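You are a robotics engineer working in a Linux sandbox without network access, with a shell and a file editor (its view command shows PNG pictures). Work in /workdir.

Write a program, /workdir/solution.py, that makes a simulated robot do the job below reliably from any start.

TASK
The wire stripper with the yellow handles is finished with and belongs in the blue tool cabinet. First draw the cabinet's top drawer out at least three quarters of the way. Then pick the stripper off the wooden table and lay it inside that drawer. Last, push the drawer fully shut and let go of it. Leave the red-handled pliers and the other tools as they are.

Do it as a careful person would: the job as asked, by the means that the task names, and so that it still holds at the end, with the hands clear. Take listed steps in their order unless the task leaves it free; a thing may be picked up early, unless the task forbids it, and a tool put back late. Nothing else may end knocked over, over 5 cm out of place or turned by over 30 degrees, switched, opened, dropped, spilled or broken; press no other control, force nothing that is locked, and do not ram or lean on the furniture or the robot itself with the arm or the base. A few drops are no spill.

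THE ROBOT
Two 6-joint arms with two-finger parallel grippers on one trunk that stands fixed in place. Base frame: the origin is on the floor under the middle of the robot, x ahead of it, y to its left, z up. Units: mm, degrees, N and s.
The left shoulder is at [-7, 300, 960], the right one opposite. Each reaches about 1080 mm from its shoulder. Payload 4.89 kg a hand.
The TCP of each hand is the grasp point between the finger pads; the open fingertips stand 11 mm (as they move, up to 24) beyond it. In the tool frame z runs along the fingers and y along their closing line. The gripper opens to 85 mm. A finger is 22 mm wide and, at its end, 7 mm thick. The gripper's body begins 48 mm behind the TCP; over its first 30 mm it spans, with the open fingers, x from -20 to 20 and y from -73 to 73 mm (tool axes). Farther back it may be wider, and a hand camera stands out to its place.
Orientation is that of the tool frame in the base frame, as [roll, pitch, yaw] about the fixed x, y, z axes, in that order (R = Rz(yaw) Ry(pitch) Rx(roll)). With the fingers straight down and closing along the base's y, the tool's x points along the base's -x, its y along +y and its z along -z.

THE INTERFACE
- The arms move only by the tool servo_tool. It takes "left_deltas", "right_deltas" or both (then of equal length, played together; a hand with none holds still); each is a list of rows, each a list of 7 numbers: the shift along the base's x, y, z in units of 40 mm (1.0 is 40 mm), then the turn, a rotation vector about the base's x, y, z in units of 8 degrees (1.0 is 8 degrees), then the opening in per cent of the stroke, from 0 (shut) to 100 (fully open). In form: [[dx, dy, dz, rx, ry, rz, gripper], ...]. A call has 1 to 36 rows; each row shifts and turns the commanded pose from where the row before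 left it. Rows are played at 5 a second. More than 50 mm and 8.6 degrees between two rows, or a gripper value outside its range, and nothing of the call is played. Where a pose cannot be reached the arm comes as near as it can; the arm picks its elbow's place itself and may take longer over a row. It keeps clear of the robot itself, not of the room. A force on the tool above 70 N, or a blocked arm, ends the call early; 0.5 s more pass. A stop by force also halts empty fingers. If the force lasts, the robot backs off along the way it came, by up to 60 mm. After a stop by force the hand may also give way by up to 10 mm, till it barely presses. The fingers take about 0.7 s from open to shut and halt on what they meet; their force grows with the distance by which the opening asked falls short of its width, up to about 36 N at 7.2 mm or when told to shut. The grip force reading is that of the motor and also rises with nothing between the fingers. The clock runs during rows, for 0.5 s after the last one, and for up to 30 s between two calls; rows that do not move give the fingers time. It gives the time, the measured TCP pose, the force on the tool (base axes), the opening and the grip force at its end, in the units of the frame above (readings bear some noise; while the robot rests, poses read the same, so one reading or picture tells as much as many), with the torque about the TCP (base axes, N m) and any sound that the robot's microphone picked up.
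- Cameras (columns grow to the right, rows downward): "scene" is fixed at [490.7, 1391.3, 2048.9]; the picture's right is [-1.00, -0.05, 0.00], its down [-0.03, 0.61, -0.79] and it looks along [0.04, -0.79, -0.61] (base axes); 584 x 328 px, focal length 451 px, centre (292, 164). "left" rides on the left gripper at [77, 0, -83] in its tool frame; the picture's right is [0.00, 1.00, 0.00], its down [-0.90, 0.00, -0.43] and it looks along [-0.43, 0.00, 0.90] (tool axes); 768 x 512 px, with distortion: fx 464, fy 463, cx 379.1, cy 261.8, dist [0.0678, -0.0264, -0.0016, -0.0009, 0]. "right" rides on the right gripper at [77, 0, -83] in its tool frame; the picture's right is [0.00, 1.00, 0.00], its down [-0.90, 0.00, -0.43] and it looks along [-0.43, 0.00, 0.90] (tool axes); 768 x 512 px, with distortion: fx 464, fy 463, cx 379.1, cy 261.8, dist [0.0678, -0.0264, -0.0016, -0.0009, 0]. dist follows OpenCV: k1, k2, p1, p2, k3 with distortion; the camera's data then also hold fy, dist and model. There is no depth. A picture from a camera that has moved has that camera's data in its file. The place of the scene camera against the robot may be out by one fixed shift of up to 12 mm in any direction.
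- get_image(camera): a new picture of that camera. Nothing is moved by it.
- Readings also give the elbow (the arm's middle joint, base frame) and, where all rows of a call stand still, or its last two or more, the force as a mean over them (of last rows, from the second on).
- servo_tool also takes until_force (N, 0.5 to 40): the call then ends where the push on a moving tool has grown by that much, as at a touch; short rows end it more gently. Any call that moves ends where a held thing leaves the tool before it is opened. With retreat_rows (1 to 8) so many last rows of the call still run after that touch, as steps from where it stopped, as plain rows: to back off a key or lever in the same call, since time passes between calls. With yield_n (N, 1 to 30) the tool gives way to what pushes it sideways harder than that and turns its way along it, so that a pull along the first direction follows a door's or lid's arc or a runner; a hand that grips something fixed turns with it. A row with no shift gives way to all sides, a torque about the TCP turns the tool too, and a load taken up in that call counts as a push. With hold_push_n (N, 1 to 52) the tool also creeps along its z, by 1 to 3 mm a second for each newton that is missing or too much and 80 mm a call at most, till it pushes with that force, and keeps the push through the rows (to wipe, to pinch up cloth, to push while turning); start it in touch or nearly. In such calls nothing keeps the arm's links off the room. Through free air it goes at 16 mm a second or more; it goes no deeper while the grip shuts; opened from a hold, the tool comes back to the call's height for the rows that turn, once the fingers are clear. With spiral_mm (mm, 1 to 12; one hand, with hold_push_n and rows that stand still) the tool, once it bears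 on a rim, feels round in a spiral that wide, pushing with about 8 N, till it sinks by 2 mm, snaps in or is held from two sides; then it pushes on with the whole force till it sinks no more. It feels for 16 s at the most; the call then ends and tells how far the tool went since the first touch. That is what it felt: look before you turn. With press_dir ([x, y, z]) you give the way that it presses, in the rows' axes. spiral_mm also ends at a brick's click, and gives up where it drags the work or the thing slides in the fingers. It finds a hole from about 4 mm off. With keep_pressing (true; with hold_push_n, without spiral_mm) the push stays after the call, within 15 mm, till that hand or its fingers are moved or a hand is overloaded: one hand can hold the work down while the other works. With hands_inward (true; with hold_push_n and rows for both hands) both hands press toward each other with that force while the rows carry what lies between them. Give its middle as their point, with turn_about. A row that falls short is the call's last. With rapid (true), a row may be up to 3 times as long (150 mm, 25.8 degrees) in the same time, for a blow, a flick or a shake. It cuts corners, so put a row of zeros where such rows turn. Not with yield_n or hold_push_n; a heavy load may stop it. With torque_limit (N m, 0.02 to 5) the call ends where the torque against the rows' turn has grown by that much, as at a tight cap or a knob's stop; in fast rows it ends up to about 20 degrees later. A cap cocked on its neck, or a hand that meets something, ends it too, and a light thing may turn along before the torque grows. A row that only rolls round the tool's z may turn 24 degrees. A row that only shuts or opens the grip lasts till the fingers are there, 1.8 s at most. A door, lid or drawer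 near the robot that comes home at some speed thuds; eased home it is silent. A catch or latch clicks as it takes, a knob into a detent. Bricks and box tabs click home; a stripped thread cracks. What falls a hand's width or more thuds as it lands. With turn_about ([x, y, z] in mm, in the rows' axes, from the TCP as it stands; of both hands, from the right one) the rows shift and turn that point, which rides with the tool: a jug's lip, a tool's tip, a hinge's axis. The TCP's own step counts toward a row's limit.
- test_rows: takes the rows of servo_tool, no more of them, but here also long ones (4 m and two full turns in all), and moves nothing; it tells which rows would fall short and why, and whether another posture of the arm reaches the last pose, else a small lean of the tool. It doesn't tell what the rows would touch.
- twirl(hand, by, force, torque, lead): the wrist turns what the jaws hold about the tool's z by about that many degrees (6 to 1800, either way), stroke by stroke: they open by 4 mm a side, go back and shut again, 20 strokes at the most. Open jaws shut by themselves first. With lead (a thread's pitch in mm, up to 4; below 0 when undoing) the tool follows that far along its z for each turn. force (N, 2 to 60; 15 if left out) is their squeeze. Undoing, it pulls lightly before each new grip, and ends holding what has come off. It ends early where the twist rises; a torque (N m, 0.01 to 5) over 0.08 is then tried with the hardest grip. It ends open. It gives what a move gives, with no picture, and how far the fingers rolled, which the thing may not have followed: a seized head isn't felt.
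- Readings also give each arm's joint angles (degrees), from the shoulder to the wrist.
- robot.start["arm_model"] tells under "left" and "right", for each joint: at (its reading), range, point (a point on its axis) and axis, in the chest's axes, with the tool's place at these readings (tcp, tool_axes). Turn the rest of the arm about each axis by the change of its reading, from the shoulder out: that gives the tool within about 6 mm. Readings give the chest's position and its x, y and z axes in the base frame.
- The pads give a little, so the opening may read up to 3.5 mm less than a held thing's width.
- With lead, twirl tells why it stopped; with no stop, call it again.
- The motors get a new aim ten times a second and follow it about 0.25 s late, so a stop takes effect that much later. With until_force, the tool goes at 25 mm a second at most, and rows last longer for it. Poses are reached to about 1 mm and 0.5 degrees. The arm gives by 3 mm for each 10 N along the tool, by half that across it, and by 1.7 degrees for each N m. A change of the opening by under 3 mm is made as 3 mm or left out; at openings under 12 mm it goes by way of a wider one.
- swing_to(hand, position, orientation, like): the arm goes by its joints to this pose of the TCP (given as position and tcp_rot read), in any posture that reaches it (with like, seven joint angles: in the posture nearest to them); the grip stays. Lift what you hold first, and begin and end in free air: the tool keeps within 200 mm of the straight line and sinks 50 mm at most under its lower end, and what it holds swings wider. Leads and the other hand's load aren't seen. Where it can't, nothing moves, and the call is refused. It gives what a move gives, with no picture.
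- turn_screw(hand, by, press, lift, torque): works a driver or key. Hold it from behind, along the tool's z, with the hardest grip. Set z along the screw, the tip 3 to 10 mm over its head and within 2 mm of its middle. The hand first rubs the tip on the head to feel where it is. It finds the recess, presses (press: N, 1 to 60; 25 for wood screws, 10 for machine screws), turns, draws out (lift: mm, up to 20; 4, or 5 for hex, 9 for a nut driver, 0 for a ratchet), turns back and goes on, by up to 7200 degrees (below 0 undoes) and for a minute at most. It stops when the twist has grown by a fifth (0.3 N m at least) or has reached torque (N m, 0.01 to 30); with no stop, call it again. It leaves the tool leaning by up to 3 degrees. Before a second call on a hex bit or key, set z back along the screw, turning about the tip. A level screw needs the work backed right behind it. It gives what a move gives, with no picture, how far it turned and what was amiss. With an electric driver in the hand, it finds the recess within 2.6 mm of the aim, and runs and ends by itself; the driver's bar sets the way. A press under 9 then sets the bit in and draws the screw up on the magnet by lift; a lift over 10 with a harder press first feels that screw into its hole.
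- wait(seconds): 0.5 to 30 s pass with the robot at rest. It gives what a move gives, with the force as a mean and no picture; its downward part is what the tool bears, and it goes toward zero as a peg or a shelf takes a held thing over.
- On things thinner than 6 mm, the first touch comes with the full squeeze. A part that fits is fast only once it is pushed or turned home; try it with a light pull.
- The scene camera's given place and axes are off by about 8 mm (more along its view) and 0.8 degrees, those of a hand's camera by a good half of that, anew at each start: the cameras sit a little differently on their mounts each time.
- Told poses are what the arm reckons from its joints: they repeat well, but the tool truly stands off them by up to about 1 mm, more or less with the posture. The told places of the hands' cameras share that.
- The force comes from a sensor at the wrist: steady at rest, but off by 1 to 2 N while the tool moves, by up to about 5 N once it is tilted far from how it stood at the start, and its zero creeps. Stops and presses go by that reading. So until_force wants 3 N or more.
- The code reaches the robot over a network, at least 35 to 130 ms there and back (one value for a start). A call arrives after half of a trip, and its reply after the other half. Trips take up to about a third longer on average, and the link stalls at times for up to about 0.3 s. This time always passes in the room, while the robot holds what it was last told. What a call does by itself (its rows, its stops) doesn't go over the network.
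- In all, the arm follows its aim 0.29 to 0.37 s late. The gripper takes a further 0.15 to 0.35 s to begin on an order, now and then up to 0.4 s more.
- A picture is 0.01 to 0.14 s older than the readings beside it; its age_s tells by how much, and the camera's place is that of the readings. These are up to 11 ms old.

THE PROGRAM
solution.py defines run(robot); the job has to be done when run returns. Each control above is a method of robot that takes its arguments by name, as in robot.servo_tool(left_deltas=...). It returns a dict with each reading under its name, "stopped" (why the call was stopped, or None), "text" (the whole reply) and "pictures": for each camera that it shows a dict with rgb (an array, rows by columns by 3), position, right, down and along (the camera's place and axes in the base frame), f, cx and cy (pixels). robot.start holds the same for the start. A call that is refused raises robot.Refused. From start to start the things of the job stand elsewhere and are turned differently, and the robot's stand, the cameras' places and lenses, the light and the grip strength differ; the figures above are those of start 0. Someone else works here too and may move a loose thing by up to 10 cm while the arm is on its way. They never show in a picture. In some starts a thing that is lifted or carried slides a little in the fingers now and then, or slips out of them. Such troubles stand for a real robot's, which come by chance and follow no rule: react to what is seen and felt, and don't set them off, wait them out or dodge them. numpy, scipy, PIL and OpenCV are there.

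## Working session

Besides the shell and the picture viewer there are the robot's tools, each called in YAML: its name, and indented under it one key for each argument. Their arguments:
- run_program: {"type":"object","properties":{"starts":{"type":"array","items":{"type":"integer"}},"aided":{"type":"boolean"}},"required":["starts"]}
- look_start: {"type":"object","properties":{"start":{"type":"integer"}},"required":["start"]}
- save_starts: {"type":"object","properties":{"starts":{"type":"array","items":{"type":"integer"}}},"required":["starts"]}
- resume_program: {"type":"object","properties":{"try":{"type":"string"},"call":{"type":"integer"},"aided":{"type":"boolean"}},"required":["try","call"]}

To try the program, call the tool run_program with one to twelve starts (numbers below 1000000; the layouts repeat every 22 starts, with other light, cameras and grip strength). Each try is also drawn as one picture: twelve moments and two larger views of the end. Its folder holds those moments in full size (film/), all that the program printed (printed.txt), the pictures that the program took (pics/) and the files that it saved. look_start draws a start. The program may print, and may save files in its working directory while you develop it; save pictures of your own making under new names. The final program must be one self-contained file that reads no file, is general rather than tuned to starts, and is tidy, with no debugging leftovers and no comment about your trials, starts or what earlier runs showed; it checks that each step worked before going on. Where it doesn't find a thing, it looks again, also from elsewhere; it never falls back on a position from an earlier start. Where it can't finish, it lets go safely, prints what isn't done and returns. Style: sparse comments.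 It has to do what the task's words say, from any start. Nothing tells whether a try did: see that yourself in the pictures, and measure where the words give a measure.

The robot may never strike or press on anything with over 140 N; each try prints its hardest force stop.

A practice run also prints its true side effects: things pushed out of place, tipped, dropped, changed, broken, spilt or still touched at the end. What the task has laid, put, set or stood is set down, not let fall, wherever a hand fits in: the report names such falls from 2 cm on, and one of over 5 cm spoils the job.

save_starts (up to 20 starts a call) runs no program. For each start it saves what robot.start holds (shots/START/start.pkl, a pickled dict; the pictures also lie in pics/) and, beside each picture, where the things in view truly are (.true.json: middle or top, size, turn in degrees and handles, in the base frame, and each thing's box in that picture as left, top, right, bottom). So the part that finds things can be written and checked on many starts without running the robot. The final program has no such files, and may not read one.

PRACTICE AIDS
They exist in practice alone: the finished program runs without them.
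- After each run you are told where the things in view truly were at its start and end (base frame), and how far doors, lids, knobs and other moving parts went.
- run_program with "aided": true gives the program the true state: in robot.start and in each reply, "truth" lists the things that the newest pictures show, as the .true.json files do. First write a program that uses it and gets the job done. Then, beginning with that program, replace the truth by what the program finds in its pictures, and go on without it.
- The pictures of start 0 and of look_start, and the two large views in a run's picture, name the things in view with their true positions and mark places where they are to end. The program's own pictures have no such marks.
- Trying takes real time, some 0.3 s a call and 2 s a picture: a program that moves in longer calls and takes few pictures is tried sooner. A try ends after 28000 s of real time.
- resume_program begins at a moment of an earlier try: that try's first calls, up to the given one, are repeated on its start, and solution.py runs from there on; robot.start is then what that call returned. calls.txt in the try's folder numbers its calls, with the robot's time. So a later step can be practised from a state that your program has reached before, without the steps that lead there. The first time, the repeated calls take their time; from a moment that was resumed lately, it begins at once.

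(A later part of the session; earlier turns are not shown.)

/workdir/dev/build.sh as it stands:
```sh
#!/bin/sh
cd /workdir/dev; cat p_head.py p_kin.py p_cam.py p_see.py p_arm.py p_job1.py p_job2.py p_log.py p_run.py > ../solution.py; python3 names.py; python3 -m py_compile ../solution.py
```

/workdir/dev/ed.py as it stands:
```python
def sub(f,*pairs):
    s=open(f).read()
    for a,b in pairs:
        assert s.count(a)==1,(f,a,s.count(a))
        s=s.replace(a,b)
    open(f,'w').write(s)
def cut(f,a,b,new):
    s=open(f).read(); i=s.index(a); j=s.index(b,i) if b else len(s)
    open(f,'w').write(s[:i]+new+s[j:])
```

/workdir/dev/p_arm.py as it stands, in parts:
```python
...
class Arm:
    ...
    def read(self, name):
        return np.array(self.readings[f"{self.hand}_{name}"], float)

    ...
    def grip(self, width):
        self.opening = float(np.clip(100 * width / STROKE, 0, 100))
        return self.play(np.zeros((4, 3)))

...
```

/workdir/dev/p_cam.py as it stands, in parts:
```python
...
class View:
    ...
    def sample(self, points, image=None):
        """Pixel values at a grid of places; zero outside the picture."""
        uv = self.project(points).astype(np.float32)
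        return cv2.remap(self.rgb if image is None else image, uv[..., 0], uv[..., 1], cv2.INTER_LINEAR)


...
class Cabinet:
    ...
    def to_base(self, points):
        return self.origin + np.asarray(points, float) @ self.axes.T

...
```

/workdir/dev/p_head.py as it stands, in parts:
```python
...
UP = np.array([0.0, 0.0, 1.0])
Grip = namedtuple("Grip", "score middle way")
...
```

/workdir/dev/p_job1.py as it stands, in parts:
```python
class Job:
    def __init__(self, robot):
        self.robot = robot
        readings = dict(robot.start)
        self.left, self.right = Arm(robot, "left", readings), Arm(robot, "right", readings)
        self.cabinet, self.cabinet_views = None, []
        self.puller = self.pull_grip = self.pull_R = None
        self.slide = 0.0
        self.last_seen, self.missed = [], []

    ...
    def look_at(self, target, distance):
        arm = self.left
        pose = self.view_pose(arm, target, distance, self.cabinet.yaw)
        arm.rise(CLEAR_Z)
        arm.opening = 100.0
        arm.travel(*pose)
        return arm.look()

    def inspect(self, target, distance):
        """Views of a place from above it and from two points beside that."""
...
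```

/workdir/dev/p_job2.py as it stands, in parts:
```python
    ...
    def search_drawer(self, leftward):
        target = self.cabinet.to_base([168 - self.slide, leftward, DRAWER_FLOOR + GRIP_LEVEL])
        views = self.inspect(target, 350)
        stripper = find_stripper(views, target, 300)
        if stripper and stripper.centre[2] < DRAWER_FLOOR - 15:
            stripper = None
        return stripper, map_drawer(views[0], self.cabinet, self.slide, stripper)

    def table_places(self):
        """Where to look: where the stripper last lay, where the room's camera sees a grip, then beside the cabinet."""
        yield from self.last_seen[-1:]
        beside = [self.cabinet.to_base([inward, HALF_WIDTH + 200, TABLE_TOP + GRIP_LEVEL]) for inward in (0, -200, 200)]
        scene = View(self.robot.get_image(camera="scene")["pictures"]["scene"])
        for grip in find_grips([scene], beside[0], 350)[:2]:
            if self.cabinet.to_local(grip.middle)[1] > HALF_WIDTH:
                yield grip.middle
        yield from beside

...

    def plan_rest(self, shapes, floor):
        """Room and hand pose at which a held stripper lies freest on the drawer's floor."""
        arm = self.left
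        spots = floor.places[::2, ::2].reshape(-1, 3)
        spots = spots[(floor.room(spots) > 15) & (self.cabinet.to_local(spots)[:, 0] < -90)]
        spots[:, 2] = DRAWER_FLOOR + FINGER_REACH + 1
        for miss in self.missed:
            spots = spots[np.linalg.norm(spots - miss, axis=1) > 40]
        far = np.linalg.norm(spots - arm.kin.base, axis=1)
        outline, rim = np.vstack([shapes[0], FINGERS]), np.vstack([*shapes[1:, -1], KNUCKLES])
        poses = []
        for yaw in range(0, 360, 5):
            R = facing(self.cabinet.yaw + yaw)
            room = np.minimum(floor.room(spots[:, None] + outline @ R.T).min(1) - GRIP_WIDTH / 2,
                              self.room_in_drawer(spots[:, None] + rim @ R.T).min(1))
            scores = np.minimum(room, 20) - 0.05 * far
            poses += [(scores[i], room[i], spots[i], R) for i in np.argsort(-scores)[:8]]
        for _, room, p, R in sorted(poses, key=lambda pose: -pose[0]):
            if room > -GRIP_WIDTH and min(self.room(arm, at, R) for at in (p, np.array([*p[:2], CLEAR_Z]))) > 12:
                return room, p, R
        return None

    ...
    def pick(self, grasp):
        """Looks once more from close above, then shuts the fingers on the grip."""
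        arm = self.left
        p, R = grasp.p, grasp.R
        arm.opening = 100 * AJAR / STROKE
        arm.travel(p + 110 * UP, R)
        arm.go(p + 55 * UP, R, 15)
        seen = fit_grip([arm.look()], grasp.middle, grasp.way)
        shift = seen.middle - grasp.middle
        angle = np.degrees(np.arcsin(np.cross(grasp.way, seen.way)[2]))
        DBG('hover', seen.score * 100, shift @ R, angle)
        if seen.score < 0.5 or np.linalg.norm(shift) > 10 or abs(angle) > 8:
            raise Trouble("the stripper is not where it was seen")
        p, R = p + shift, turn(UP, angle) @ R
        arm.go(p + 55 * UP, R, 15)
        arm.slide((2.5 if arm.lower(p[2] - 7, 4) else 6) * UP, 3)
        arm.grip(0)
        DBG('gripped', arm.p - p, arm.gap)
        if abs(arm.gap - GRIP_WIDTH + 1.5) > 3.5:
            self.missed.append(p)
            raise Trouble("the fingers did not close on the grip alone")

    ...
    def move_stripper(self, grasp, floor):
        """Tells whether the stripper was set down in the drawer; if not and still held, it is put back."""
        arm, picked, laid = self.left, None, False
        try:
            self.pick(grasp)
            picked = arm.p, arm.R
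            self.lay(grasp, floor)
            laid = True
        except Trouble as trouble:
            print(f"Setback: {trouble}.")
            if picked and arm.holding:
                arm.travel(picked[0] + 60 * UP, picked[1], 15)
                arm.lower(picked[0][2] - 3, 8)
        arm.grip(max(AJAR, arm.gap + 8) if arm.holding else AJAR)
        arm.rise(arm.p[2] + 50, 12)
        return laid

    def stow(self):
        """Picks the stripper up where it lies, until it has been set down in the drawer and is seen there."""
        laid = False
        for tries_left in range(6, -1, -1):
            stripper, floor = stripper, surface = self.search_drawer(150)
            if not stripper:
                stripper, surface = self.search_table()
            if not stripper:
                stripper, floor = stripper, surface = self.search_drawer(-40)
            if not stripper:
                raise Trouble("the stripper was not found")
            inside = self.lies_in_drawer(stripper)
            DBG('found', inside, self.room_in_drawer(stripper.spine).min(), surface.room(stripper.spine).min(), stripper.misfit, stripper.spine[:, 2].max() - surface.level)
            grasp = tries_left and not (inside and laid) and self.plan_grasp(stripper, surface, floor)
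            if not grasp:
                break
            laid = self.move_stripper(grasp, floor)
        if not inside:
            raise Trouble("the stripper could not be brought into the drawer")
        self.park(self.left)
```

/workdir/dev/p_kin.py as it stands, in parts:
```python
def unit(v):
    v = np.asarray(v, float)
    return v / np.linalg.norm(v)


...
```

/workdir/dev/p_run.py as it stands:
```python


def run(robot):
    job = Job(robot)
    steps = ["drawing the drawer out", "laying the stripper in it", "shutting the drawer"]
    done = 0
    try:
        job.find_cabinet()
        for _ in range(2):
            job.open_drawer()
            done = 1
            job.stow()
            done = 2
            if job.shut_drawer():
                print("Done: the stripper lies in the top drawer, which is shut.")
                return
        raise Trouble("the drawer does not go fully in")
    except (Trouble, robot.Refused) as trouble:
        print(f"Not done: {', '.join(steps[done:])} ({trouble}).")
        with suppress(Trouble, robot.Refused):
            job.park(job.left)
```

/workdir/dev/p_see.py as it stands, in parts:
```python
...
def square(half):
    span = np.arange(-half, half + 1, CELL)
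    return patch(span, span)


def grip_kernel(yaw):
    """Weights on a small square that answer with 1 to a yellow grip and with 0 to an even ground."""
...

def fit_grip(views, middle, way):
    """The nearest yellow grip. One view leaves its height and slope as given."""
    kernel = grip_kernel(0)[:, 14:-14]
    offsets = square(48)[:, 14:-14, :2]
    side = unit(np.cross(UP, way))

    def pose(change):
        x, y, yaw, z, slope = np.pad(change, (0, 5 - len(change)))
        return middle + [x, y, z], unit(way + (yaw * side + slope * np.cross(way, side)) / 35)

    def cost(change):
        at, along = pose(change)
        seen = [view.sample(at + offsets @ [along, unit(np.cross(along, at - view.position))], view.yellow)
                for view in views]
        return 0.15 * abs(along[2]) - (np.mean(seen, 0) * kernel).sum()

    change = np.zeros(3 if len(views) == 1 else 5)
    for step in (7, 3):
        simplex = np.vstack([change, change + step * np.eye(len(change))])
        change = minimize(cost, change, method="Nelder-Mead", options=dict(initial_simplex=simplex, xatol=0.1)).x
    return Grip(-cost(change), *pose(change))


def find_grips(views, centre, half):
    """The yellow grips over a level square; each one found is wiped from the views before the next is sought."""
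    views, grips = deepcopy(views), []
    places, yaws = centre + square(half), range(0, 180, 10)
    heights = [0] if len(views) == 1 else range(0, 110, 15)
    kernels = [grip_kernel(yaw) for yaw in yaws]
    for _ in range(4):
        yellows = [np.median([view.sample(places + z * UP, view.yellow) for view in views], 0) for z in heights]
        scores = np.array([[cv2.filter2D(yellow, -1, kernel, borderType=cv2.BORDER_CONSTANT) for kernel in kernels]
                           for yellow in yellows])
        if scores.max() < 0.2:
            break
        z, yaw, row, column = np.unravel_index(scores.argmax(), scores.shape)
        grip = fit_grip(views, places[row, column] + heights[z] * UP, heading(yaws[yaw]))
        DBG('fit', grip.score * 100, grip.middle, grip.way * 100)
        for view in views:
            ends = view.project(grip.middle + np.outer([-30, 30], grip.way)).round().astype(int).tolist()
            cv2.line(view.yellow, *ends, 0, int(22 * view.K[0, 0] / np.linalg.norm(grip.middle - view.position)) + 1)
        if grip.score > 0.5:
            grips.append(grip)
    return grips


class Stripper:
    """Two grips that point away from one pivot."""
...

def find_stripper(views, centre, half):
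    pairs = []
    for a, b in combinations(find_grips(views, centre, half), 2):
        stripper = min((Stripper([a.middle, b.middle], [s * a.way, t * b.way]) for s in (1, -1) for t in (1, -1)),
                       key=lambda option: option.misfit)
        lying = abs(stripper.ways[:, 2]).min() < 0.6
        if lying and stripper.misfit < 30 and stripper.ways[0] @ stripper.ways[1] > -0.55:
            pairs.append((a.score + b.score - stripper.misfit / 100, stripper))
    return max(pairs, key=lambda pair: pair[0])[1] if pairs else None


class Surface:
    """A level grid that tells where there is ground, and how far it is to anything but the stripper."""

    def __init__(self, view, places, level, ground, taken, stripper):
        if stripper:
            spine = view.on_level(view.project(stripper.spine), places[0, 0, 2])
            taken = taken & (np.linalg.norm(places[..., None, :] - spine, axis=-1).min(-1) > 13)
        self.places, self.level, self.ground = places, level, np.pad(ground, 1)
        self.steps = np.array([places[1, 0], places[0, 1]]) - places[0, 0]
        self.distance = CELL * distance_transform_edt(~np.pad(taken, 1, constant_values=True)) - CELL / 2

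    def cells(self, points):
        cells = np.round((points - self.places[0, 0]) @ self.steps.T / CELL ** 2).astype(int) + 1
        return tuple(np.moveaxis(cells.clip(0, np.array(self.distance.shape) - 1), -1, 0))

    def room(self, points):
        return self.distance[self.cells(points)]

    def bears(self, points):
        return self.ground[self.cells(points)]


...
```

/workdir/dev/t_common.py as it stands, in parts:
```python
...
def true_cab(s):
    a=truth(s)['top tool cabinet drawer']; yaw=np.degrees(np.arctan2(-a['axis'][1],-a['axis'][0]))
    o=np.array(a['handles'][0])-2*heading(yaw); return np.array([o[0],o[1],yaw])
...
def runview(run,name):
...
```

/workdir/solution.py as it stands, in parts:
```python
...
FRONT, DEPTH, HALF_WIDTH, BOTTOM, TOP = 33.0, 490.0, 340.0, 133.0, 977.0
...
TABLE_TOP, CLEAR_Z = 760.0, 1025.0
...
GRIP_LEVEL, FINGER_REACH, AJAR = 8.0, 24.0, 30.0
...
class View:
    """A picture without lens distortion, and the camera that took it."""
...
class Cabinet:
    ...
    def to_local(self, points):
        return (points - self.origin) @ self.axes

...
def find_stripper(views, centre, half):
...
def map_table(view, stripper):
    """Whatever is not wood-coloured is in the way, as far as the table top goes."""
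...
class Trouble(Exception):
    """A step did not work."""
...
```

View /workdir/dev/m.png

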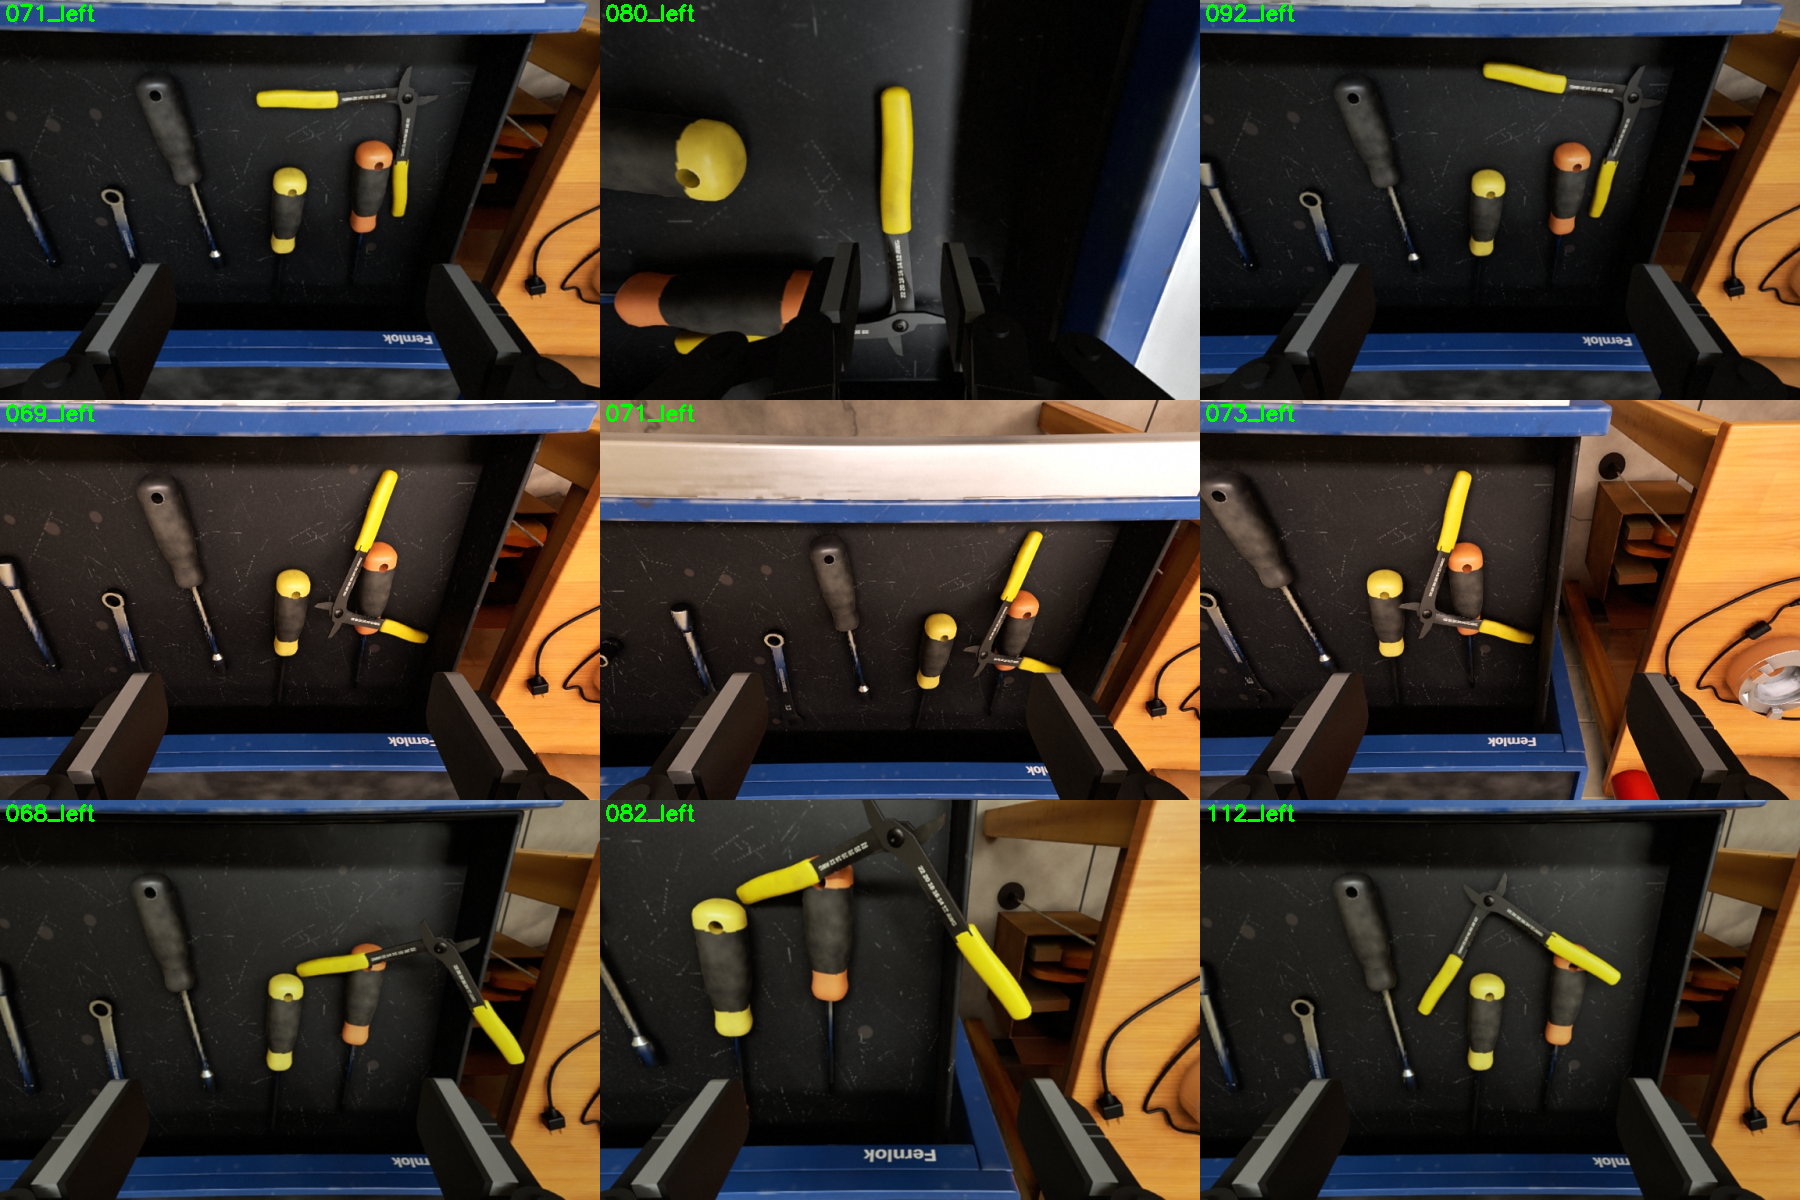

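```bash
cd /workdir/dev; grep "^#" ../runs/017_start2/log.txt | sed -n '/gripped/,$p' | awk '!/fit/ || $3>75' | cut -c1-100; python3 - <<'EOF'
from ed import *
cut('p_see.py','def fit_grip','def find_grips','''def fit_grip(views, middle, way):
    """The nearest yellow grip. One view leaves its height and slope as given."""
    kernel = grip_kernel(0)[:, 14:-14]
    offsets = square(48)[:, 14:-14, :2]
    side = unit(np.cross(UP, way))

    def pose(change):
        x, y, yaw, z, slope = np.pad(change, (0, 5 - len(change)))
        return middle + [x, y, z], unit(way + (yaw * side + slope * np.cross(way, side)) / 35)

    def cost(change):
        at, along = pose(change)
        seen = [view.sample(at + offsets @ [along, unit(np.cross(along, at - view.position))], view.yellow)
                for view in views]
        steep = abs(along[2])
        return 0.05 * np.sqrt(steep) + 0.6 * max(steep - 0.6, 0) - (np.mean(seen, 0) * kernel).sum()

    def refine(change, step):
        simplex = np.vstack([change, change + step * np.eye(len(change))])
        return minimize(cost, change, method="Nelder-Mead", options=dict(initial_simplex=simplex, xatol=0.1)).x

    guesses = [np.zeros(3)] if len(views) == 1 else np.outer([0, -15, 15], [0, 0, 0, 0, 1.0])
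    change = refine(min((refine(guess, 7) for guess in guesses), key=cost), 3)
    return Grip(-cost(change), *pose(change))


''')
cut('p_see.py','def find_stripper','class Surface','''def pair_up(grips):
    """The stripper that two of the grips make, or None. A clear grip vouches for a half-hidden one."""
    pairs = []
    for a, b in combinations(grips, 2):
        stripper = min((Stripper([a.middle, b.middle], [s * a.way, t * b.way]) for s in (1, -1) for t in (1, -1)),
                       key=lambda option: option.misfit)
        clear = any(grip.score > 0.8 and abs(grip.way[2]) < 0.6 for grip in (a, b))
        if clear and stripper.misfit < 55 and stripper.ways[0] @ stripper.ways[1] > -0.55:
            pairs.append((a.score + b.score - stripper.misfit / 200, stripper))
    return max(pairs, key=lambda pair: pair[0])[1] if pairs else None


''')
EOF
cat > t7.py <<'EOF'
exec(open('/workdir/dev/t_common.py').read())
import glob,os
def go(run,fs,loc):
    s=int(run.split('start')[1]); cab=Cabinet(*true_cab(s)); t=time.time(); print('==',run,fs)
    st=pair_up(find_grips([runview(run,f'{f:03d}_left') for f in fs],cab.to_base(loc),300)); print(round(time.time()-t,1),st and (st.pivot,st.misfit,st.middles))
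go('017_start21',(69,71,73),[-140,150,860])
go('017_start5',(68,70,72),[-140,150,860])
go('017_start5',(112,114,116),[-140,150,860])
go('017_start8',(71,73,75),[-140,150,860])
go('017_start8',(29,31,33),[-140,150,860])
go('017_start5',(28,31,33),[-140,150,860])
go('016_start32',(68,71,73),[-140,150,860])
go('016_start32',(35,37,40),[-80,550,768])
go('016_start23',(35,37,40),[-80,550,768])
EOF
python3 t7.py
```

```text
# gripped [-0.1  0.3  1.1] 14.3
# fit 97.2 [607.6 357.2 867.2] [-22.1  97.5   0.6]
# fit 77.1 [665.8 486.6 864.9] [ 84.7  47.  -24.9]
# found True 42.4 -1.0 23.1 31.7
# option 0 1 34.1 9.9 [-157.5  149.4  882.1]
# option 0 -1 34.1 11.0 [-157.5  149.4  882.1]
# hover 84.4 [-0.2 -1.5  0. ] 2.7
# gripped [-0.1 -0.1 -1.7] 14.3
# down [0.1 0.4 3.3] [-133.5   94.   877. ] 14.3
# fit 97.6 [658.2 326.5 859.8] [99.3 12.  -0. ]
# fit 96.5 [543.2 407.7 856.8] [-24.2  97.   -0.1]
# found True 21.5 11.6 4.6 7.8
# shut -0.3
== 017_start21 (69, 71, 73)
# fit 92.2 [ 550.2 -157.2  867.2] [-96.   26.5  -9.4]
# fit 84.5 [ 684.3 -116.9  860.9] [ 62.7  58.2 -51.8]
# fit 57.5 [ 608.3 -223.4  887.2] [ 65.5  33.6 -67.7]
# fit 54.8 [ 706.3 -235.8  868.1] [-79.8   5.1  60. ]
5.8 (array([ 633.2, -177.7,  893.4]), np.float64(40.08148190414284), array([[ 550.2, -157.2,  867.2],
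       [ 684.3, -116.9,  860.9]]))
== 017_start5 (68, 70, 72)
# fit 65.1 [525.2 527.8 921.6] [ 9.6 99.5  0. ]
# fit 87.2 [589.8 399.8 871.4] [-78.2  36.3  50.7]
# fit 60.0 [632.2 381.3 881.7] [  0.9  80.  -60. ]
# fit 67.7 [698.3 436.8 875.9] [ 17.8  75.1 -63.5]
5.5 (array([515.3, 433.5, 920.8]), np.float64(3.1630830612209317), array([[525.2, 527.8, 921.6],
       [589.8, 399.8, 871.4]]))
== 017_start5 (112, 114, 116)
# fit 97.5 [670.2 352.7 863. ] [98.1 19.3  0. ]
# fit 96.1 [553.2 418.  894. ] [-27.9  94.2  18.8]
# fit 59.9 [630.3 378.9 887.2] [  2.2  79.9 -60.1]
# fit 67.0 [700.8 438.6 872.2] [-71.2 -32.5  62.3]
5.8 (array([578. , 330.9, 869.5]), np.float64(15.0830806236692), array([[670.2, 352.7, 863. ],
       [553.2, 418. , 894. ]]))
== 017_start8 (71, 73, 75)
# fit 98.4 [ 642.1 -170.5  861.6] [  0.3 100.   -0. ]
# fit 94.3 [737.7 -64.8 859.7] [99.1 13.7 -0. ]
# fit 57.7 [ 706.3 -173.4  892.7] [ 73.5  31.6 -60. ]
# fit 72.2 [ 800.  -186.3  876.4] [-64.3  35.6  67.8]
6.5 (array([642.5, -76.2, 860.7]), np.float64(3.914171761822849), array([[ 642.1, -170.5,  861.6],
       [ 737.7,  -64.8,  859.7]]))
== 017_start8 (29, 31, 33)
# fit 58.0 [ 705.9 -174.   893.1] [ 72.1  34.6 -60. ]
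# fit 72.1 [ 792.6 -186.5  884.6] [-63.   34.4  69.7]
4.5 None
== 017_start5 (28, 31, 33)
# fit 59.5 [630.5 379.1 886.6] [  1.2  79.8 -60.2]
# fit 66.8 [700.1 437.7 873.3] [-70.8 -32.4  62.8]
4.4 None
== 016_start32 (68, 71, 73)
# fit 97.0 [ 683.5 -176.7  866. ] [-75.9  65.1  -0. ]
# fit 95.1 [699.3 -80.7 881.9] [90.2 40.  16.4]
# fit 60.1 [ 704.3 -126.4  896.6] [ 73.6  30.4 -60.5]
# fit 52.5 [ 837.  -139.7  838.7] [-72.8  33.2  60. ]
5.7 (array([ 611.7, -116.7,  866.1]), np.float64(5.287977012494481), array([[ 683.5, -176.7,  866. ],
       [ 699.3,  -80.7,  881.9]]))
== 016_start32 (35, 37, 40)
# fit 98.0 [830.9 233.4 769.1] [-91.5  40.4  -0. ]
# fit 94.4 [770.7 359.4 778. ] [29.1 95.7 -0. ]
4.1 (array([742.9, 269.9, 773.5]), np.float64(9.974087446440883), array([[830.9, 233.4, 769.1],
       [770.7, 359.4, 778. ]]))
== 016_start23 (35, 37, 40)
# fit 97.7 [722.1 131.5 763.2] [-33.5  94.2  -0. ]
# fit 95.7 [597.6 206.9 767. ] [99.1 13.6 -0. ]
4.0 (array([691.3, 221. , 765.1]), np.float64(5.1082597815383455), array([[722.1, 131.5, 763.2],
       [597.6, 206.9, 767. ]]))
```

```bash
cd /workdir/dev; python3 - <<'EOF'
from ed import *
sub('p_job2.py',
("stripper = find_stripper(views, target, 300)\n","stripper = pair_up(find_grips(views, target, 300))\n"))
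cut('p_job2.py','    def table_places','    def plan_rest','''    def grips_beside_cabinet(self, view, centre):
        return [grip for grip in find_grips([view], centre, 350) if self.cabinet.to_local(grip.middle)[1] > HALF_WIDTH]

    def table_places(self):
        """Where to look: where the stripper last lay, where the room's camera sees a grip, then beside the cabinet."""
        yield from self.last_seen[-1:]
        beside = [self.cabinet.to_base([inward, HALF_WIDTH + 200, TABLE_TOP + GRIP_LEVEL]) for inward in (0, -200, 200)]
        scene = View(self.robot.get_image(camera="scene")["pictures"]["scene"])
        yield from [grip.middle for grip in self.grips_beside_cabinet(scene, beside[0])[:2]]
        yield from beside

    def search_table(self):
        for target in self.table_places():
            with suppress(OutOfReach):
                grips = self.grips_beside_cabinet(self.look_at(target, 560), target)
                stripper = pair_up(grips)
                for centre in [stripper.centre] if stripper else [grip.middle for grip in grips[:2]]:
                    views = self.inspect(centre, 380)
                    stripper = pair_up(find_grips(views, centre, 220))
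                    if stripper:
                        self.last_seen.append(np.array([*stripper.centre[:2], target[2]]))
                        return stripper, map_table(views[0], stripper)
        return None, None

    def search(self):
        """The stripper, the surface that it lies on and the drawer's floor."""
        stripper, floor = self.search_drawer(150)
        if stripper:
            return stripper, floor, floor
        stripper, table = self.search_table()
        if stripper:
            return stripper, table, floor
        for leftward in (260, -40):
            with suppress(OutOfReach):
                stripper, floor = self.search_drawer(leftward)
            if stripper:
                return stripper, floor, floor
        raise Trouble("the stripper was not found")

''')
cut('p_job2.py','            stripper, floor = stripper, surface = self.search_drawer(150)','            inside = ','''            stripper, surface, floor = self.search()
''')
sub('p_job2.py',('''            laid = self.move_stripper(grasp, floor)
''','''            laid = self.move_stripper(grasp, floor)
'''),
('''            picked = arm.p, arm.R
''','''            picked = arm.p, arm.R
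            # What lay under the stripper was hidden, so that place does not count as free.
            self.avoided.append(arm.p)
'''))
s=open('p_job2.py').read()
s=s.replace('''        for miss in self.missed:
            spots = spots[np.linalg.norm(spots - miss, axis=1) > 40]''','''        for place in self.avoided:
            spots = spots[np.linalg.norm(spots - place, axis=1) > 50]''').replace('''                return
            self.missed.append(p)''','''                return
            self.avoided.append(p)''')
open('p_job2.py','w').write(s)
sub('p_job1.py',("self.last_seen, self.missed = [], []","self.last_seen, self.missed, self.avoided = [], [], []"))
EOF
./build.sh; grep -n "find_stripper" ../solution.py
```

```text
undefined set() unused set()
long [1007, 1019, 1020]
```

run_program:
  starts: [38,40,42,43,44,46,47,52,55,61,63,64]

```text
start 38: the program ran to its end; ended at 201 s after 74 calls; force stops 0; side effects: none; picture: runs/018_start38/film.png
truly, at the start (base frame, mm): top tool cabinet drawer middle [1001.0, -270.0, 872.0], slid to 0.0 (shut 0.0, open 375.0); wire stripper middle [660.0, 283.0, 766.0], turned -160.0 degrees; stripper handle middle [742.0, 225.0, 765.0], turned to 90.0 degrees (shut 7.0, open 105.0)
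truly, at the end (base frame, mm): top tool cabinet drawer middle [1001.0, -270.0, 872.0], slid to 0.0 (shut 0.0, open 375.0); wire stripper middle [964.0, -149.0, 858.0], turned -34.0 degrees; medium claw finger middle [638.0, 613.0, 1069.0], turned to 0.0 degrees (shut 26.0, open -9.0)
truly, parts that move: top tool cabinet drawer slides from 0 (shut) to 375 (open) mm: 0 at the start, 0 to 307.2 on the way, 0 at the end; stripper handle turns from 7 (shut) to 105 (open) degrees: 90 at the start, 90 to 90.2 on the way, 90.2 at the end; medium claw finger turns from 26 (shut) to -9 (open) degrees: 0 at the start, 0 to 0 on the way, 0 at the end; second tool cabinet drawer slides from 0 (shut) to 375 (open) mm: 0 at the start, 0 to 0 on the way, 0 at the end; third tool cabinet drawer slides from 0 (shut) to 375 (open) mm: 0 at the start, 0 to 0 on the way, 0 at the end; fourth tool cabinet drawer slides from 0 (shut) to 375 (open) mm: 0 at the start, 0 to 0 on the way, 0 at the end; short claw finger turns from 26 (shut) to -9 (open) degrees: 0 at the start, 0 to 0 on the way, 0 at the end; pliers handle turns from 0 (shut) to 48 (open) degrees: 34 at the start, 34 to 34 on the way, 34 at the end
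Done: the stripper lies in the top drawer, which is shut.

start 40: the program ran to its end; ended at 189 s after 72 calls; force stops 0; side effects: none; picture: runs/018_start40/film.png
truly, at the start (base frame, mm): top tool cabinet drawer middle [951.0, -270.0, 872.0], slid to 0.0 (shut 0.0, open 375.0); wire stripper middle [646.0, 273.0, 766.0], turned 6.0 degrees; stripper handle middle [580.0, 348.0, 766.0], turned to 90.0 degrees (shut 7.0, open 105.0); pliers handle middle [649.0, 412.0, 764.0], turned to 34.0 degrees (shut 0.0, open 48.0); long-nose pliers middle [617.0, 415.0, 765.0], turned 82.0 degrees; short claw finger middle [726.0, 570.0, 1074.0], turned to 0.0 degrees (shut 26.0, open -9.0)
truly, at the end (base frame, mm): top tool cabinet drawer middle [951.0, -270.0, 872.0], slid to 0.0 (shut 0.0, open 375.0); wire stripper middle [915.0, -151.0, 858.0], turned -35.0 degrees; short claw finger middle [726.0, 570.0, 1074.0], turned to 0.0 degrees (shut 26.0, open -9.0)
truly, parts that move: top tool cabinet drawer slides from 0 (shut) to 375 (open) mm: 0 at the start, 0 to 307.3 on the way, 0 at the end; stripper handle turns from 7 (shut) to 105 (open) degrees: 90 at the start, 90 to 90.5 on the way, 90.5 at the end; pliers handle turns from 0 (shut) to 48 (open) degrees: 34 at the start, 34 to 34 on the way, 34 at the end; short claw finger turns from 26 (shut) to -9 (open) degrees: 0 at the start, 0 to 0 on the way, 0 at the end; second tool cabinet drawer slides from 0 (shut) to 375 (open) mm: 0 at the start, 0 to 0 on the way, 0 at the end; third tool cabinet drawer slides from 0 (shut) to 375 (open) mm: 0 at the start, 0 to 0 on the way, 0 at the end; fourth tool cabinet drawer slides from 0 (shut) to 375 (open) mm: 0 at the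 start, 0 to 0 on the way, 0 at the end; claw hub slides from -16 (shut) to 5 (open) mm: -0 at the start, -0 to -0 on the way, -0 at the end
Done: the stripper lies in the top drawer, which is shut.

start 42: the program ran to its end; ended at 261 s after 102 calls; force stops 0; side effects: none; picture: runs/018_start42/film.png
truly, at the start (base frame, mm): top tool cabinet drawer middle [901.0, -320.0, 872.0], slid to 0.0 (shut 0.0, open 375.0); wire stripper middle [621.0, 254.0, 766.0], turned -177.0 degrees
truly, at the end (base frame, mm): top tool cabinet drawer middle [901.0, -320.0, 872.0], slid to -0.0 (shut 0.0, open 375.0); wire stripper middle [871.0, -211.0, 858.0], turned -25.0 degrees
truly, parts that move: top tool cabinet drawer slides from 0 (shut) to 375 (open) mm: 0 at the start, 0 to 307.6 on the way, -0 at the end; stripper handle turns from 7 (shut) to 105 (open) degrees: 90 at the start, 87.7 to 90 on the way, 88.1 at the end; second tool cabinet drawer slides from 0 (shut) to 375 (open) mm: 0 at the start, 0 to 0 on the way, 0 at the end; third tool cabinet drawer slides from 0 (shut) to 375 (open) mm: 0 at the start, 0 to 0 on the way, 0 at the end; fourth tool cabinet drawer slides from 0 (shut) to 375 (open) mm: 0 at the start, 0 to 0 on the way, 0 at the end; short claw finger turns from 26 (shut) to -9 (open) degrees: 0 at the start, 0 to 0 on the way, 0 at the end; claw hub slides from -16 (shut) to 5 (open) mm: -0 at the start, -0 to -0 on the way, -0 at the end; pliers handle turns from 0 (shut) to 48 (open) degrees: 34 at the start, 34 to 34 on the way, 34 at the end
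Setback: the left hand did not get to [684. 176. 826.]: stopped in row 8 (left hand): the held thing left the tool; the commanded pose is now the measured one.
Done: the stripper lies in the top drawer, which is shut.

start 43: the program ran to its end; ended at 191 s after 73 calls; force stops 0; side effects: none; picture: runs/018_start43/film.png
truly, at the start (base frame, mm): top tool cabinet drawer middle [901.0, -370.0, 872.0], slid to 0.0 (shut 0.0, open 375.0); wire stripper middle [668.0, 171.0, 768.0], turned 61.0 degrees
truly, at the end (base frame, mm): top tool cabinet drawer middle [901.0, -370.0, 872.0], slid to -0.0 (shut 0.0, open 375.0); wire stripper middle [931.0, -279.0, 858.0], turned 4.0 degrees
truly, parts that move: top tool cabinet drawer slides from 0 (shut) to 375 (open) mm: 0 at the start, 0 to 307.3 on the way, -0 at the end; stripper handle turns from 7 (shut) to 105 (open) degrees: 90.1 at the start, 90.1 to 90.2 on the way, 90.2 at the end; second tool cabinet drawer slides from 0 (shut) to 375 (open) mm: 0 at the start, 0 to 0 on the way, 0 at the end; third tool cabinet drawer slides from 0 (shut) to 375 (open) mm: 0 at the start, 0 to 0 on the way, 0 at the end; fourth tool cabinet drawer slides from 0 (shut) to 375 (open) mm: 0 at the start, 0 to 0 on the way, 0 at the end; short claw finger turns from 26 (shut) to -9 (open) degrees: 0 at the start, 0 to 0 on the way, 0 at the end; pliers handle turns from 0 (shut) to 48 (open) degrees: 34 at the start, 34 to 34 on the way, 34 at the end; claw hub slides from -16 (shut) to 5 (open) mm: -0 at the start, -0 to -0 on the way, -0 at the end
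Done: the stripper lies in the top drawer, which is shut.

start 44: the program ran to its end; ended at 190 s after 73 calls; force stops 0; side effects: none; picture: runs/018_start44/film.png
truly, at the start (base frame, mm): top tool cabinet drawer middle [901.0, -320.0, 872.0], slid to 0.0 (shut 0.0, open 375.0); wire stripper middle [661.0, 237.0, 766.0], turned -123.0 degrees
truly, at the end (base frame, mm): top tool cabinet drawer middle [901.0, -320.0, 872.0], slid to 0.0 (shut 0.0, open 375.0); wire stripper middle [866.0, -199.0, 858.0], turned -34.0 degrees
truly, parts that move: top tool cabinet drawer slides from 0 (shut) to 375 (open) mm: 0 at the start, 0 to 306.8 on the way, 0 at the end; second tool cabinet drawer slides from 0 (shut) to 375 (open) mm: 0 at the start, 0 to 0 on the way, 0 at the end; stripper handle turns from 7 (shut) to 105 (open) degrees: 90 at the start, 90 to 90.2 on the way, 90.1 at the end; third tool cabinet drawer slides from 0 (shut) to 375 (open) mm: 0 at the start, 0 to 0 on the way, 0 at the end; fourth tool cabinet drawer slides from 0 (shut) to 375 (open) mm: 0 at the start, 0 to 0 on the way, 0 at the end; claw hub slides from -16 (shut) to 5 (open) mm: -0 at the start, -0 to -0 on the way, -0 at the end; pliers handle turns from 0 (shut) to 48 (open) degrees: 34 at the start, 34 to 34 on the way, 34 at the end; thumb screw turns from -900 (shut) to 540 (open) degrees: 0 at the start, 0 to 0 on the way, 0 at the end
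Done: the stripper lies in the top drawer, which is shut.

start 46: the program ran to its end; ended at 186 s after 72 calls; force stops 0; side effects: none; picture: runs/018_start46/film.png
truly, at the start (base frame, mm): top tool cabinet drawer middle [934.0, 482.0, 872.0], slid to 0.0 (shut 0.0, open 375.0); wire stripper middle [376.0, 701.0, 766.0], turned -68.0 degrees
truly, at the end (base frame, mm): top tool cabinet drawer middle [934.0, 482.0, 872.0], slid to 0.0 (shut 0.0, open 375.0); wire stripper middle [823.0, 540.0, 858.0], turned 11.0 degrees
truly, parts that move: top tool cabinet drawer slides from 0 (shut) to 375 (open) mm: 0 at the start, 0 to 307.4 on the way, 0 at the end; second tool cabinet drawer slides from 0 (shut) to 375 (open) mm: 0 at the start, 0 to 0 on the way, 0 at the end; third tool cabinet drawer slides from 0 (shut) to 375 (open) mm: 0 at the start, 0 to 0 on the way, 0 at the end; fourth tool cabinet drawer slides from 0 (shut) to 375 (open) mm: 0 at the start, 0 to 0 on the way, 0 at the end; medium claw finger turns from 26 (shut) to -9 (open) degrees: 0 at the start, 0 to 0 on the way, 0 at the end; stripper handle turns from 7 (shut) to 105 (open) degrees: 90 at the start, 90 to 90.2 on the way, 90.2 at the end; claw hub slides from -16 (shut) to 5 (open) mm: -0 at the start, -0 to -0 on the way, -0 at the end; pliers handle turns from 0 (shut) to 48 (open) degrees: 34 at the start, 34 to 34 on the way, 34 at the end
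Done: the stripper lies in the top drawer, which is shut.

start 47: the program ran to its end; ended at 191 s after 72 calls; force stops 0; side effects: none; picture: runs/018_start47/film.png
truly, at the start (base frame, mm): top tool cabinet drawer middle [951.0, -320.0, 872.0], slid to 0.0 (shut 0.0, open 375.0); wire stripper middle [678.0, 209.0, 766.0], turned -135.0 degrees
truly, at the end (base frame, mm): top tool cabinet drawer middle [951.0, -320.0, 872.0], slid to -0.0 (shut 0.0, open 375.0); wire stripper middle [906.0, -197.0, 858.0], turned -39.0 degrees
truly, parts that move: top tool cabinet drawer slides from 0 (shut) to 375 (open) mm: 0 at the start, 0 to 307.5 on the way, -0 at the end; stripper handle turns from 7 (shut) to 105 (open) degrees: 90 at the start, 89.9 to 90 on the way, 89.9 at the end; second tool cabinet drawer slides from 0 (shut) to 375 (open) mm: 0 at the start, 0 to 0 on the way, 0 at the end; third tool cabinet drawer slides from 0 (shut) to 375 (open) mm: 0 at the start, 0 to 0 on the way, 0 at the end; fourth tool cabinet drawer slides from 0 (shut) to 375 (open) mm: 0 at the start, 0 to 0 on the way, 0 at the end; pliers handle turns from 0 (shut) to 48 (open) degrees: 34 at the start, 34 to 34 on the way, 34 at the end; thumb screw turns from -900 (shut) to 540 (open) degrees: 0 at the start, 0 to 0 on the way, 0 at the end; wallet flap turns from 0 (shut) to 178 (open) degrees: -0 at the start, -0 to -0 on the way, -0 at the end
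Done: the stripper lies in the top drawer, which is shut.

start 52: the program ran to its end; ended at 196 s after 74 calls; force stops 0; side effects: none; picture: runs/018_start52/film.png
truly, at the start (base frame, mm): top tool cabinet drawer middle [1001.0, -320.0, 872.0], slid to 0.0 (shut 0.0, open 375.0); wire stripper middle [711.0, 204.0, 766.0], turned -36.0 degrees
truly, at the end (base frame, mm): top tool cabinet drawer middle [1001.0, -320.0, 872.0], slid to -0.0 (shut 0.0, open 375.0); wire stripper middle [959.0, -119.0, 858.0], turned -99.0 degrees; medium claw finger middle [637.0, 563.0, 1069.0], turned to 0.0 degrees (shut 26.0, open -9.0)
truly, parts that move: top tool cabinet drawer slides from 0 (shut) to 375 (open) mm: 0 at the start, 0 to 306.9 on the way, -0 at the end; medium claw finger turns from 26 (shut) to -9 (open) degrees: 0 at the start, 0 to 0 on the way, 0 at the end; second tool cabinet drawer slides from 0 (shut) to 375 (open) mm: 0 at the start, 0 to 0 on the way, 0 at the end; third tool cabinet drawer slides from 0 (shut) to 375 (open) mm: 0 at the start, 0 to 0 on the way, 0 at the end; fourth tool cabinet drawer slides from 0 (shut) to 375 (open) mm: 0 at the start, 0 to 0 on the way, 0 at the end; short claw finger turns from 26 (shut) to -9 (open) degrees: 0 at the start, 0 to 0 on the way, 0 at the end; stripper handle turns from 7 (shut) to 105 (open) degrees: 90 at the start, 90 to 90.6 on the way, 90.6 at the end; pliers handle turns from 0 (shut) to 48 (open) degrees: 34 at the start, 34 to 34 on the way, 34 at the end
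Done: the stripper lies in the top drawer, which is shut.

start 55: the program ran to its end; ended at 197 s after 72 calls; force stops 0; side effects: none; picture: runs/018_start55/film.png
truly, at the start (base frame, mm): top tool cabinet drawer middle [951.0, -320.0, 872.0], slid to 0.0 (shut 0.0, open 375.0); wire stripper middle [725.0, 222.0, 768.0], turned -161.0 degrees
truly, at the end (base frame, mm): top tool cabinet drawer middle [951.0, -320.0, 872.0], slid to -0.0 (shut 0.0, open 375.0); wire stripper middle [907.0, -191.0, 858.0], turned -39.0 degrees; medium claw finger middle [587.0, 563.0, 1069.0], turned to 0.0 degrees (shut 26.0, open -9.0); short claw finger middle [726.0, 520.0, 1074.0], turned to 0.0 degrees (shut 26.0, open -9.0); long claw finger middle [696.0, 667.0, 1062.0], turned to 0.0 degrees (shut 26.0, open -9.0)
truly, parts that move: top tool cabinet drawer slides from 0 (shut) to 375 (open) mm: 0 at the start, 0 to 307.7 on the way, -0 at the end; medium claw finger turns from 26 (shut) to -9 (open) degrees: 0 at the start, 0 to 0 on the way, 0 at the end; short claw finger turns from 26 (shut) to -9 (open) degrees: 0 at the start, 0 to 0 on the way, 0 at the end; long claw finger turns from 26 (shut) to -9 (open) degrees: 0 at the start, 0 to 0 on the way, 0 at the end; stripper handle turns from 7 (shut) to 105 (open) degrees: 90.2 at the start, 90.2 to 91.3 on the way, 91.3 at the end; second tool cabinet drawer slides from 0 (shut) to 375 (open) mm: 0 at the start, 0 to 0 on the way, 0 at the end; third tool cabinet drawer slides from 0 (shut) to 375 (open) mm: 0 at the start, 0 to 0 on the way, 0 at the end; fourth tool cabinet drawer slides from 0 (shut) to 375 (open) mm: 0 at the start, 0 to 0 on the way, 0 at the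 end
Done: the stripper lies in the top drawer, which is shut.

start 61: the program ran to its end; ended at 185 s after 73 calls; force stops 0; side effects: none; picture: runs/018_start61/film.png
truly, at the start (base frame, mm): top tool cabinet drawer middle [901.0, -320.0, 872.0], slid to 0.0 (shut 0.0, open 375.0); wire stripper middle [665.0, 199.0, 766.0], turned 4.0 degrees; stripper handle middle [602.0, 276.0, 766.0], turned to 90.0 degrees (shut 7.0, open 105.0)
truly, at the end (base frame, mm): top tool cabinet drawer middle [901.0, -320.0, 872.0], slid to -0.0 (shut 0.0, open 375.0); wire stripper middle [875.0, -218.0, 858.0], turned -24.0 degrees; medium claw finger middle [537.0, 563.0, 1069.0], turned to 0.0 degrees (shut 26.0, open -9.0); short claw finger middle [676.0, 520.0, 1074.0], turned to 0.0 degrees (shut 26.0, open -9.0); long claw finger middle [646.0, 667.0, 1062.0], turned to 0.0 degrees (shut 26.0, open -9.0); claw hub middle [618.0, 576.0, 956.0], slid to -0.0 (shut -16.0, open 5.0)
truly, parts that move: top tool cabinet drawer slides from 0 (shut) to 375 (open) mm: 0 at the start, 0 to 306.7 on the way, -0 at the end; stripper handle turns from 7 (shut) to 105 (open) degrees: 90 at the start, 90 to 90.5 on the way, 90.5 at the end; medium claw finger turns from 26 (shut) to -9 (open) degrees: 0 at the start, 0 to 0 on the way, 0 at the end; short claw finger turns from 26 (shut) to -9 (open) degrees: 0 at the start, 0 to 0 on the way, 0 at the end; claw hub slides from -16 (shut) to 5 (open) mm: -0 at the start, -0 to -0 on the way, -0 at the end; second tool cabinet drawer slides from 0 (shut) to 375 (open) mm: 0 at the start, 0 to 0 on the way, 0 at the end; third tool cabinet drawer slides from 0 (shut) to 375 (open) mm: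 0 at the start, 0 to 0 on the way, 0 at the end; fourth tool cabinet drawer slides from 0 (shut) to 375 (open) mm: 0 at the start, 0 to 0 on the way, 0 at the end
Done: the stripper lies in the top drawer, which is shut.

start 63: the program ran to its end; ended at 200 s after 73 calls; force stops 0; side effects: none; picture: runs/018_start63/film.png
truly, at the start (base frame, mm): top tool cabinet drawer middle [751.0, -320.0, 872.0], slid to 0.0 (shut 0.0, open 375.0); wire stripper middle [419.0, 225.0, 766.0], turned -157.0 degrees; stripper handle middle [504.0, 173.0, 765.0], turned to 90.0 degrees (shut 7.0, open 105.0)
truly, at the end (base frame, mm): top tool cabinet drawer middle [751.0, -320.0, 872.0], slid to -0.0 (shut 0.0, open 375.0); wire stripper middle [715.0, -200.0, 858.0], turned -35.0 degrees; medium claw finger middle [387.0, 563.0, 1069.0], turned to 0.0 degrees (shut 26.0, open -9.0); short claw finger middle [526.0, 520.0, 1074.0], turned to 0.0 degrees (shut 26.0, open -9.0)
truly, parts that move: top tool cabinet drawer slides from 0 (shut) to 375 (open) mm: 0 at the start, 0 to 307.6 on the way, -0 at the end; stripper handle turns from 7 (shut) to 105 (open) degrees: 90 at the start, 89.7 to 90 on the way, 89.7 at the end; medium claw finger turns from 26 (shut) to -9 (open) degrees: 0 at the start, 0 to 0 on the way, 0 at the end; short claw finger turns from 26 (shut) to -9 (open) degrees: 0 at the start, 0 to 0 on the way, 0 at the end; second tool cabinet drawer slides from 0 (shut) to 375 (open) mm: 0 at the start, 0 to 0 on the way, 0 at the end; third tool cabinet drawer slides from 0 (shut) to 375 (open) mm: 0 at the start, 0 to 0 on the way, 0 at the end; fourth tool cabinet drawer slides from 0 (shut) to 375 (open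) mm: 0 at the start, 0 to 0 on the way, 0 at the end; pliers handle turns from 0 (shut) to 48 (open) degrees: 34 at the start, 34 to 34 on the way, 34 at the end
Done: the stripper lies in the top drawer, which is shut.

start 64: the program ran to its end; ended at 199 s after 74 calls; force stops 0; side effects: none; picture: runs/018_start64/film.png
truly, at the start (base frame, mm): top tool cabinet drawer middle [901.0, -320.0, 872.0], slid to 0.0 (shut 0.0, open 375.0); wire stripper middle [621.0, 254.0, 766.0], turned -177.0 degrees; stripper handle middle [683.0, 176.0, 765.0], turned to 90.0 degrees (shut 7.0, open 105.0); short claw finger middle [676.0, 520.0, 1074.0], turned to 0.0 degrees (shut 26.0, open -9.0)
truly, at the end (base frame, mm): top tool cabinet drawer middle [901.0, -320.0, 872.0], slid to -0.0 (shut 0.0, open 375.0); wire stripper middle [927.0, -227.0, 858.0], turned 4.0 degrees; medium claw finger middle [538.0, 563.0, 1069.0], turned to 0.0 degrees (shut 26.0, open -9.0); short claw finger middle [676.0, 520.0, 1074.0], turned to 0.0 degrees (shut 26.0, open -9.0); long claw finger middle [646.0, 667.0, 1062.0], turned to 0.0 degrees (shut 26.0, open -9.0); claw hub middle [618.0, 576.0, 956.0], slid to -0.0 (shut -16.0, open 5.0)
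truly, parts that move: top tool cabinet drawer slides from 0 (shut) to 375 (open) mm: 0 at the start, 0 to 307.4 on the way, -0 at the end; stripper handle turns from 7 (shut) to 105 (open) degrees: 90 at the start, 90 to 90.3 on the way, 90.3 at the end; short claw finger turns from 26 (shut) to -9 (open) degrees: 0 at the start, 0 to 0 on the way, 0 at the end; medium claw finger turns from 26 (shut) to -9 (open) degrees: 0 at the start, 0 to 0 on the way, 0 at the end; long claw finger turns from 26 (shut) to -9 (open) degrees: 0 at the start, 0 to 0 on the way, 0 at the end; claw hub slides from -16 (shut) to 5 (open) mm: -0 at the start, -0 to -0 on the way, -0 at the end; second tool cabinet drawer slides from 0 (shut) to 375 (open) mm: 0 at the start, 0 to 0 on the way, 0 at the end; third tool cabinet drawer slides from 0 (shut) to 375 (open) mm: 0 at the start, 0 to 0 on the way, 0 at the end
Done: the stripper lies in the top drawer, which is shut.
```

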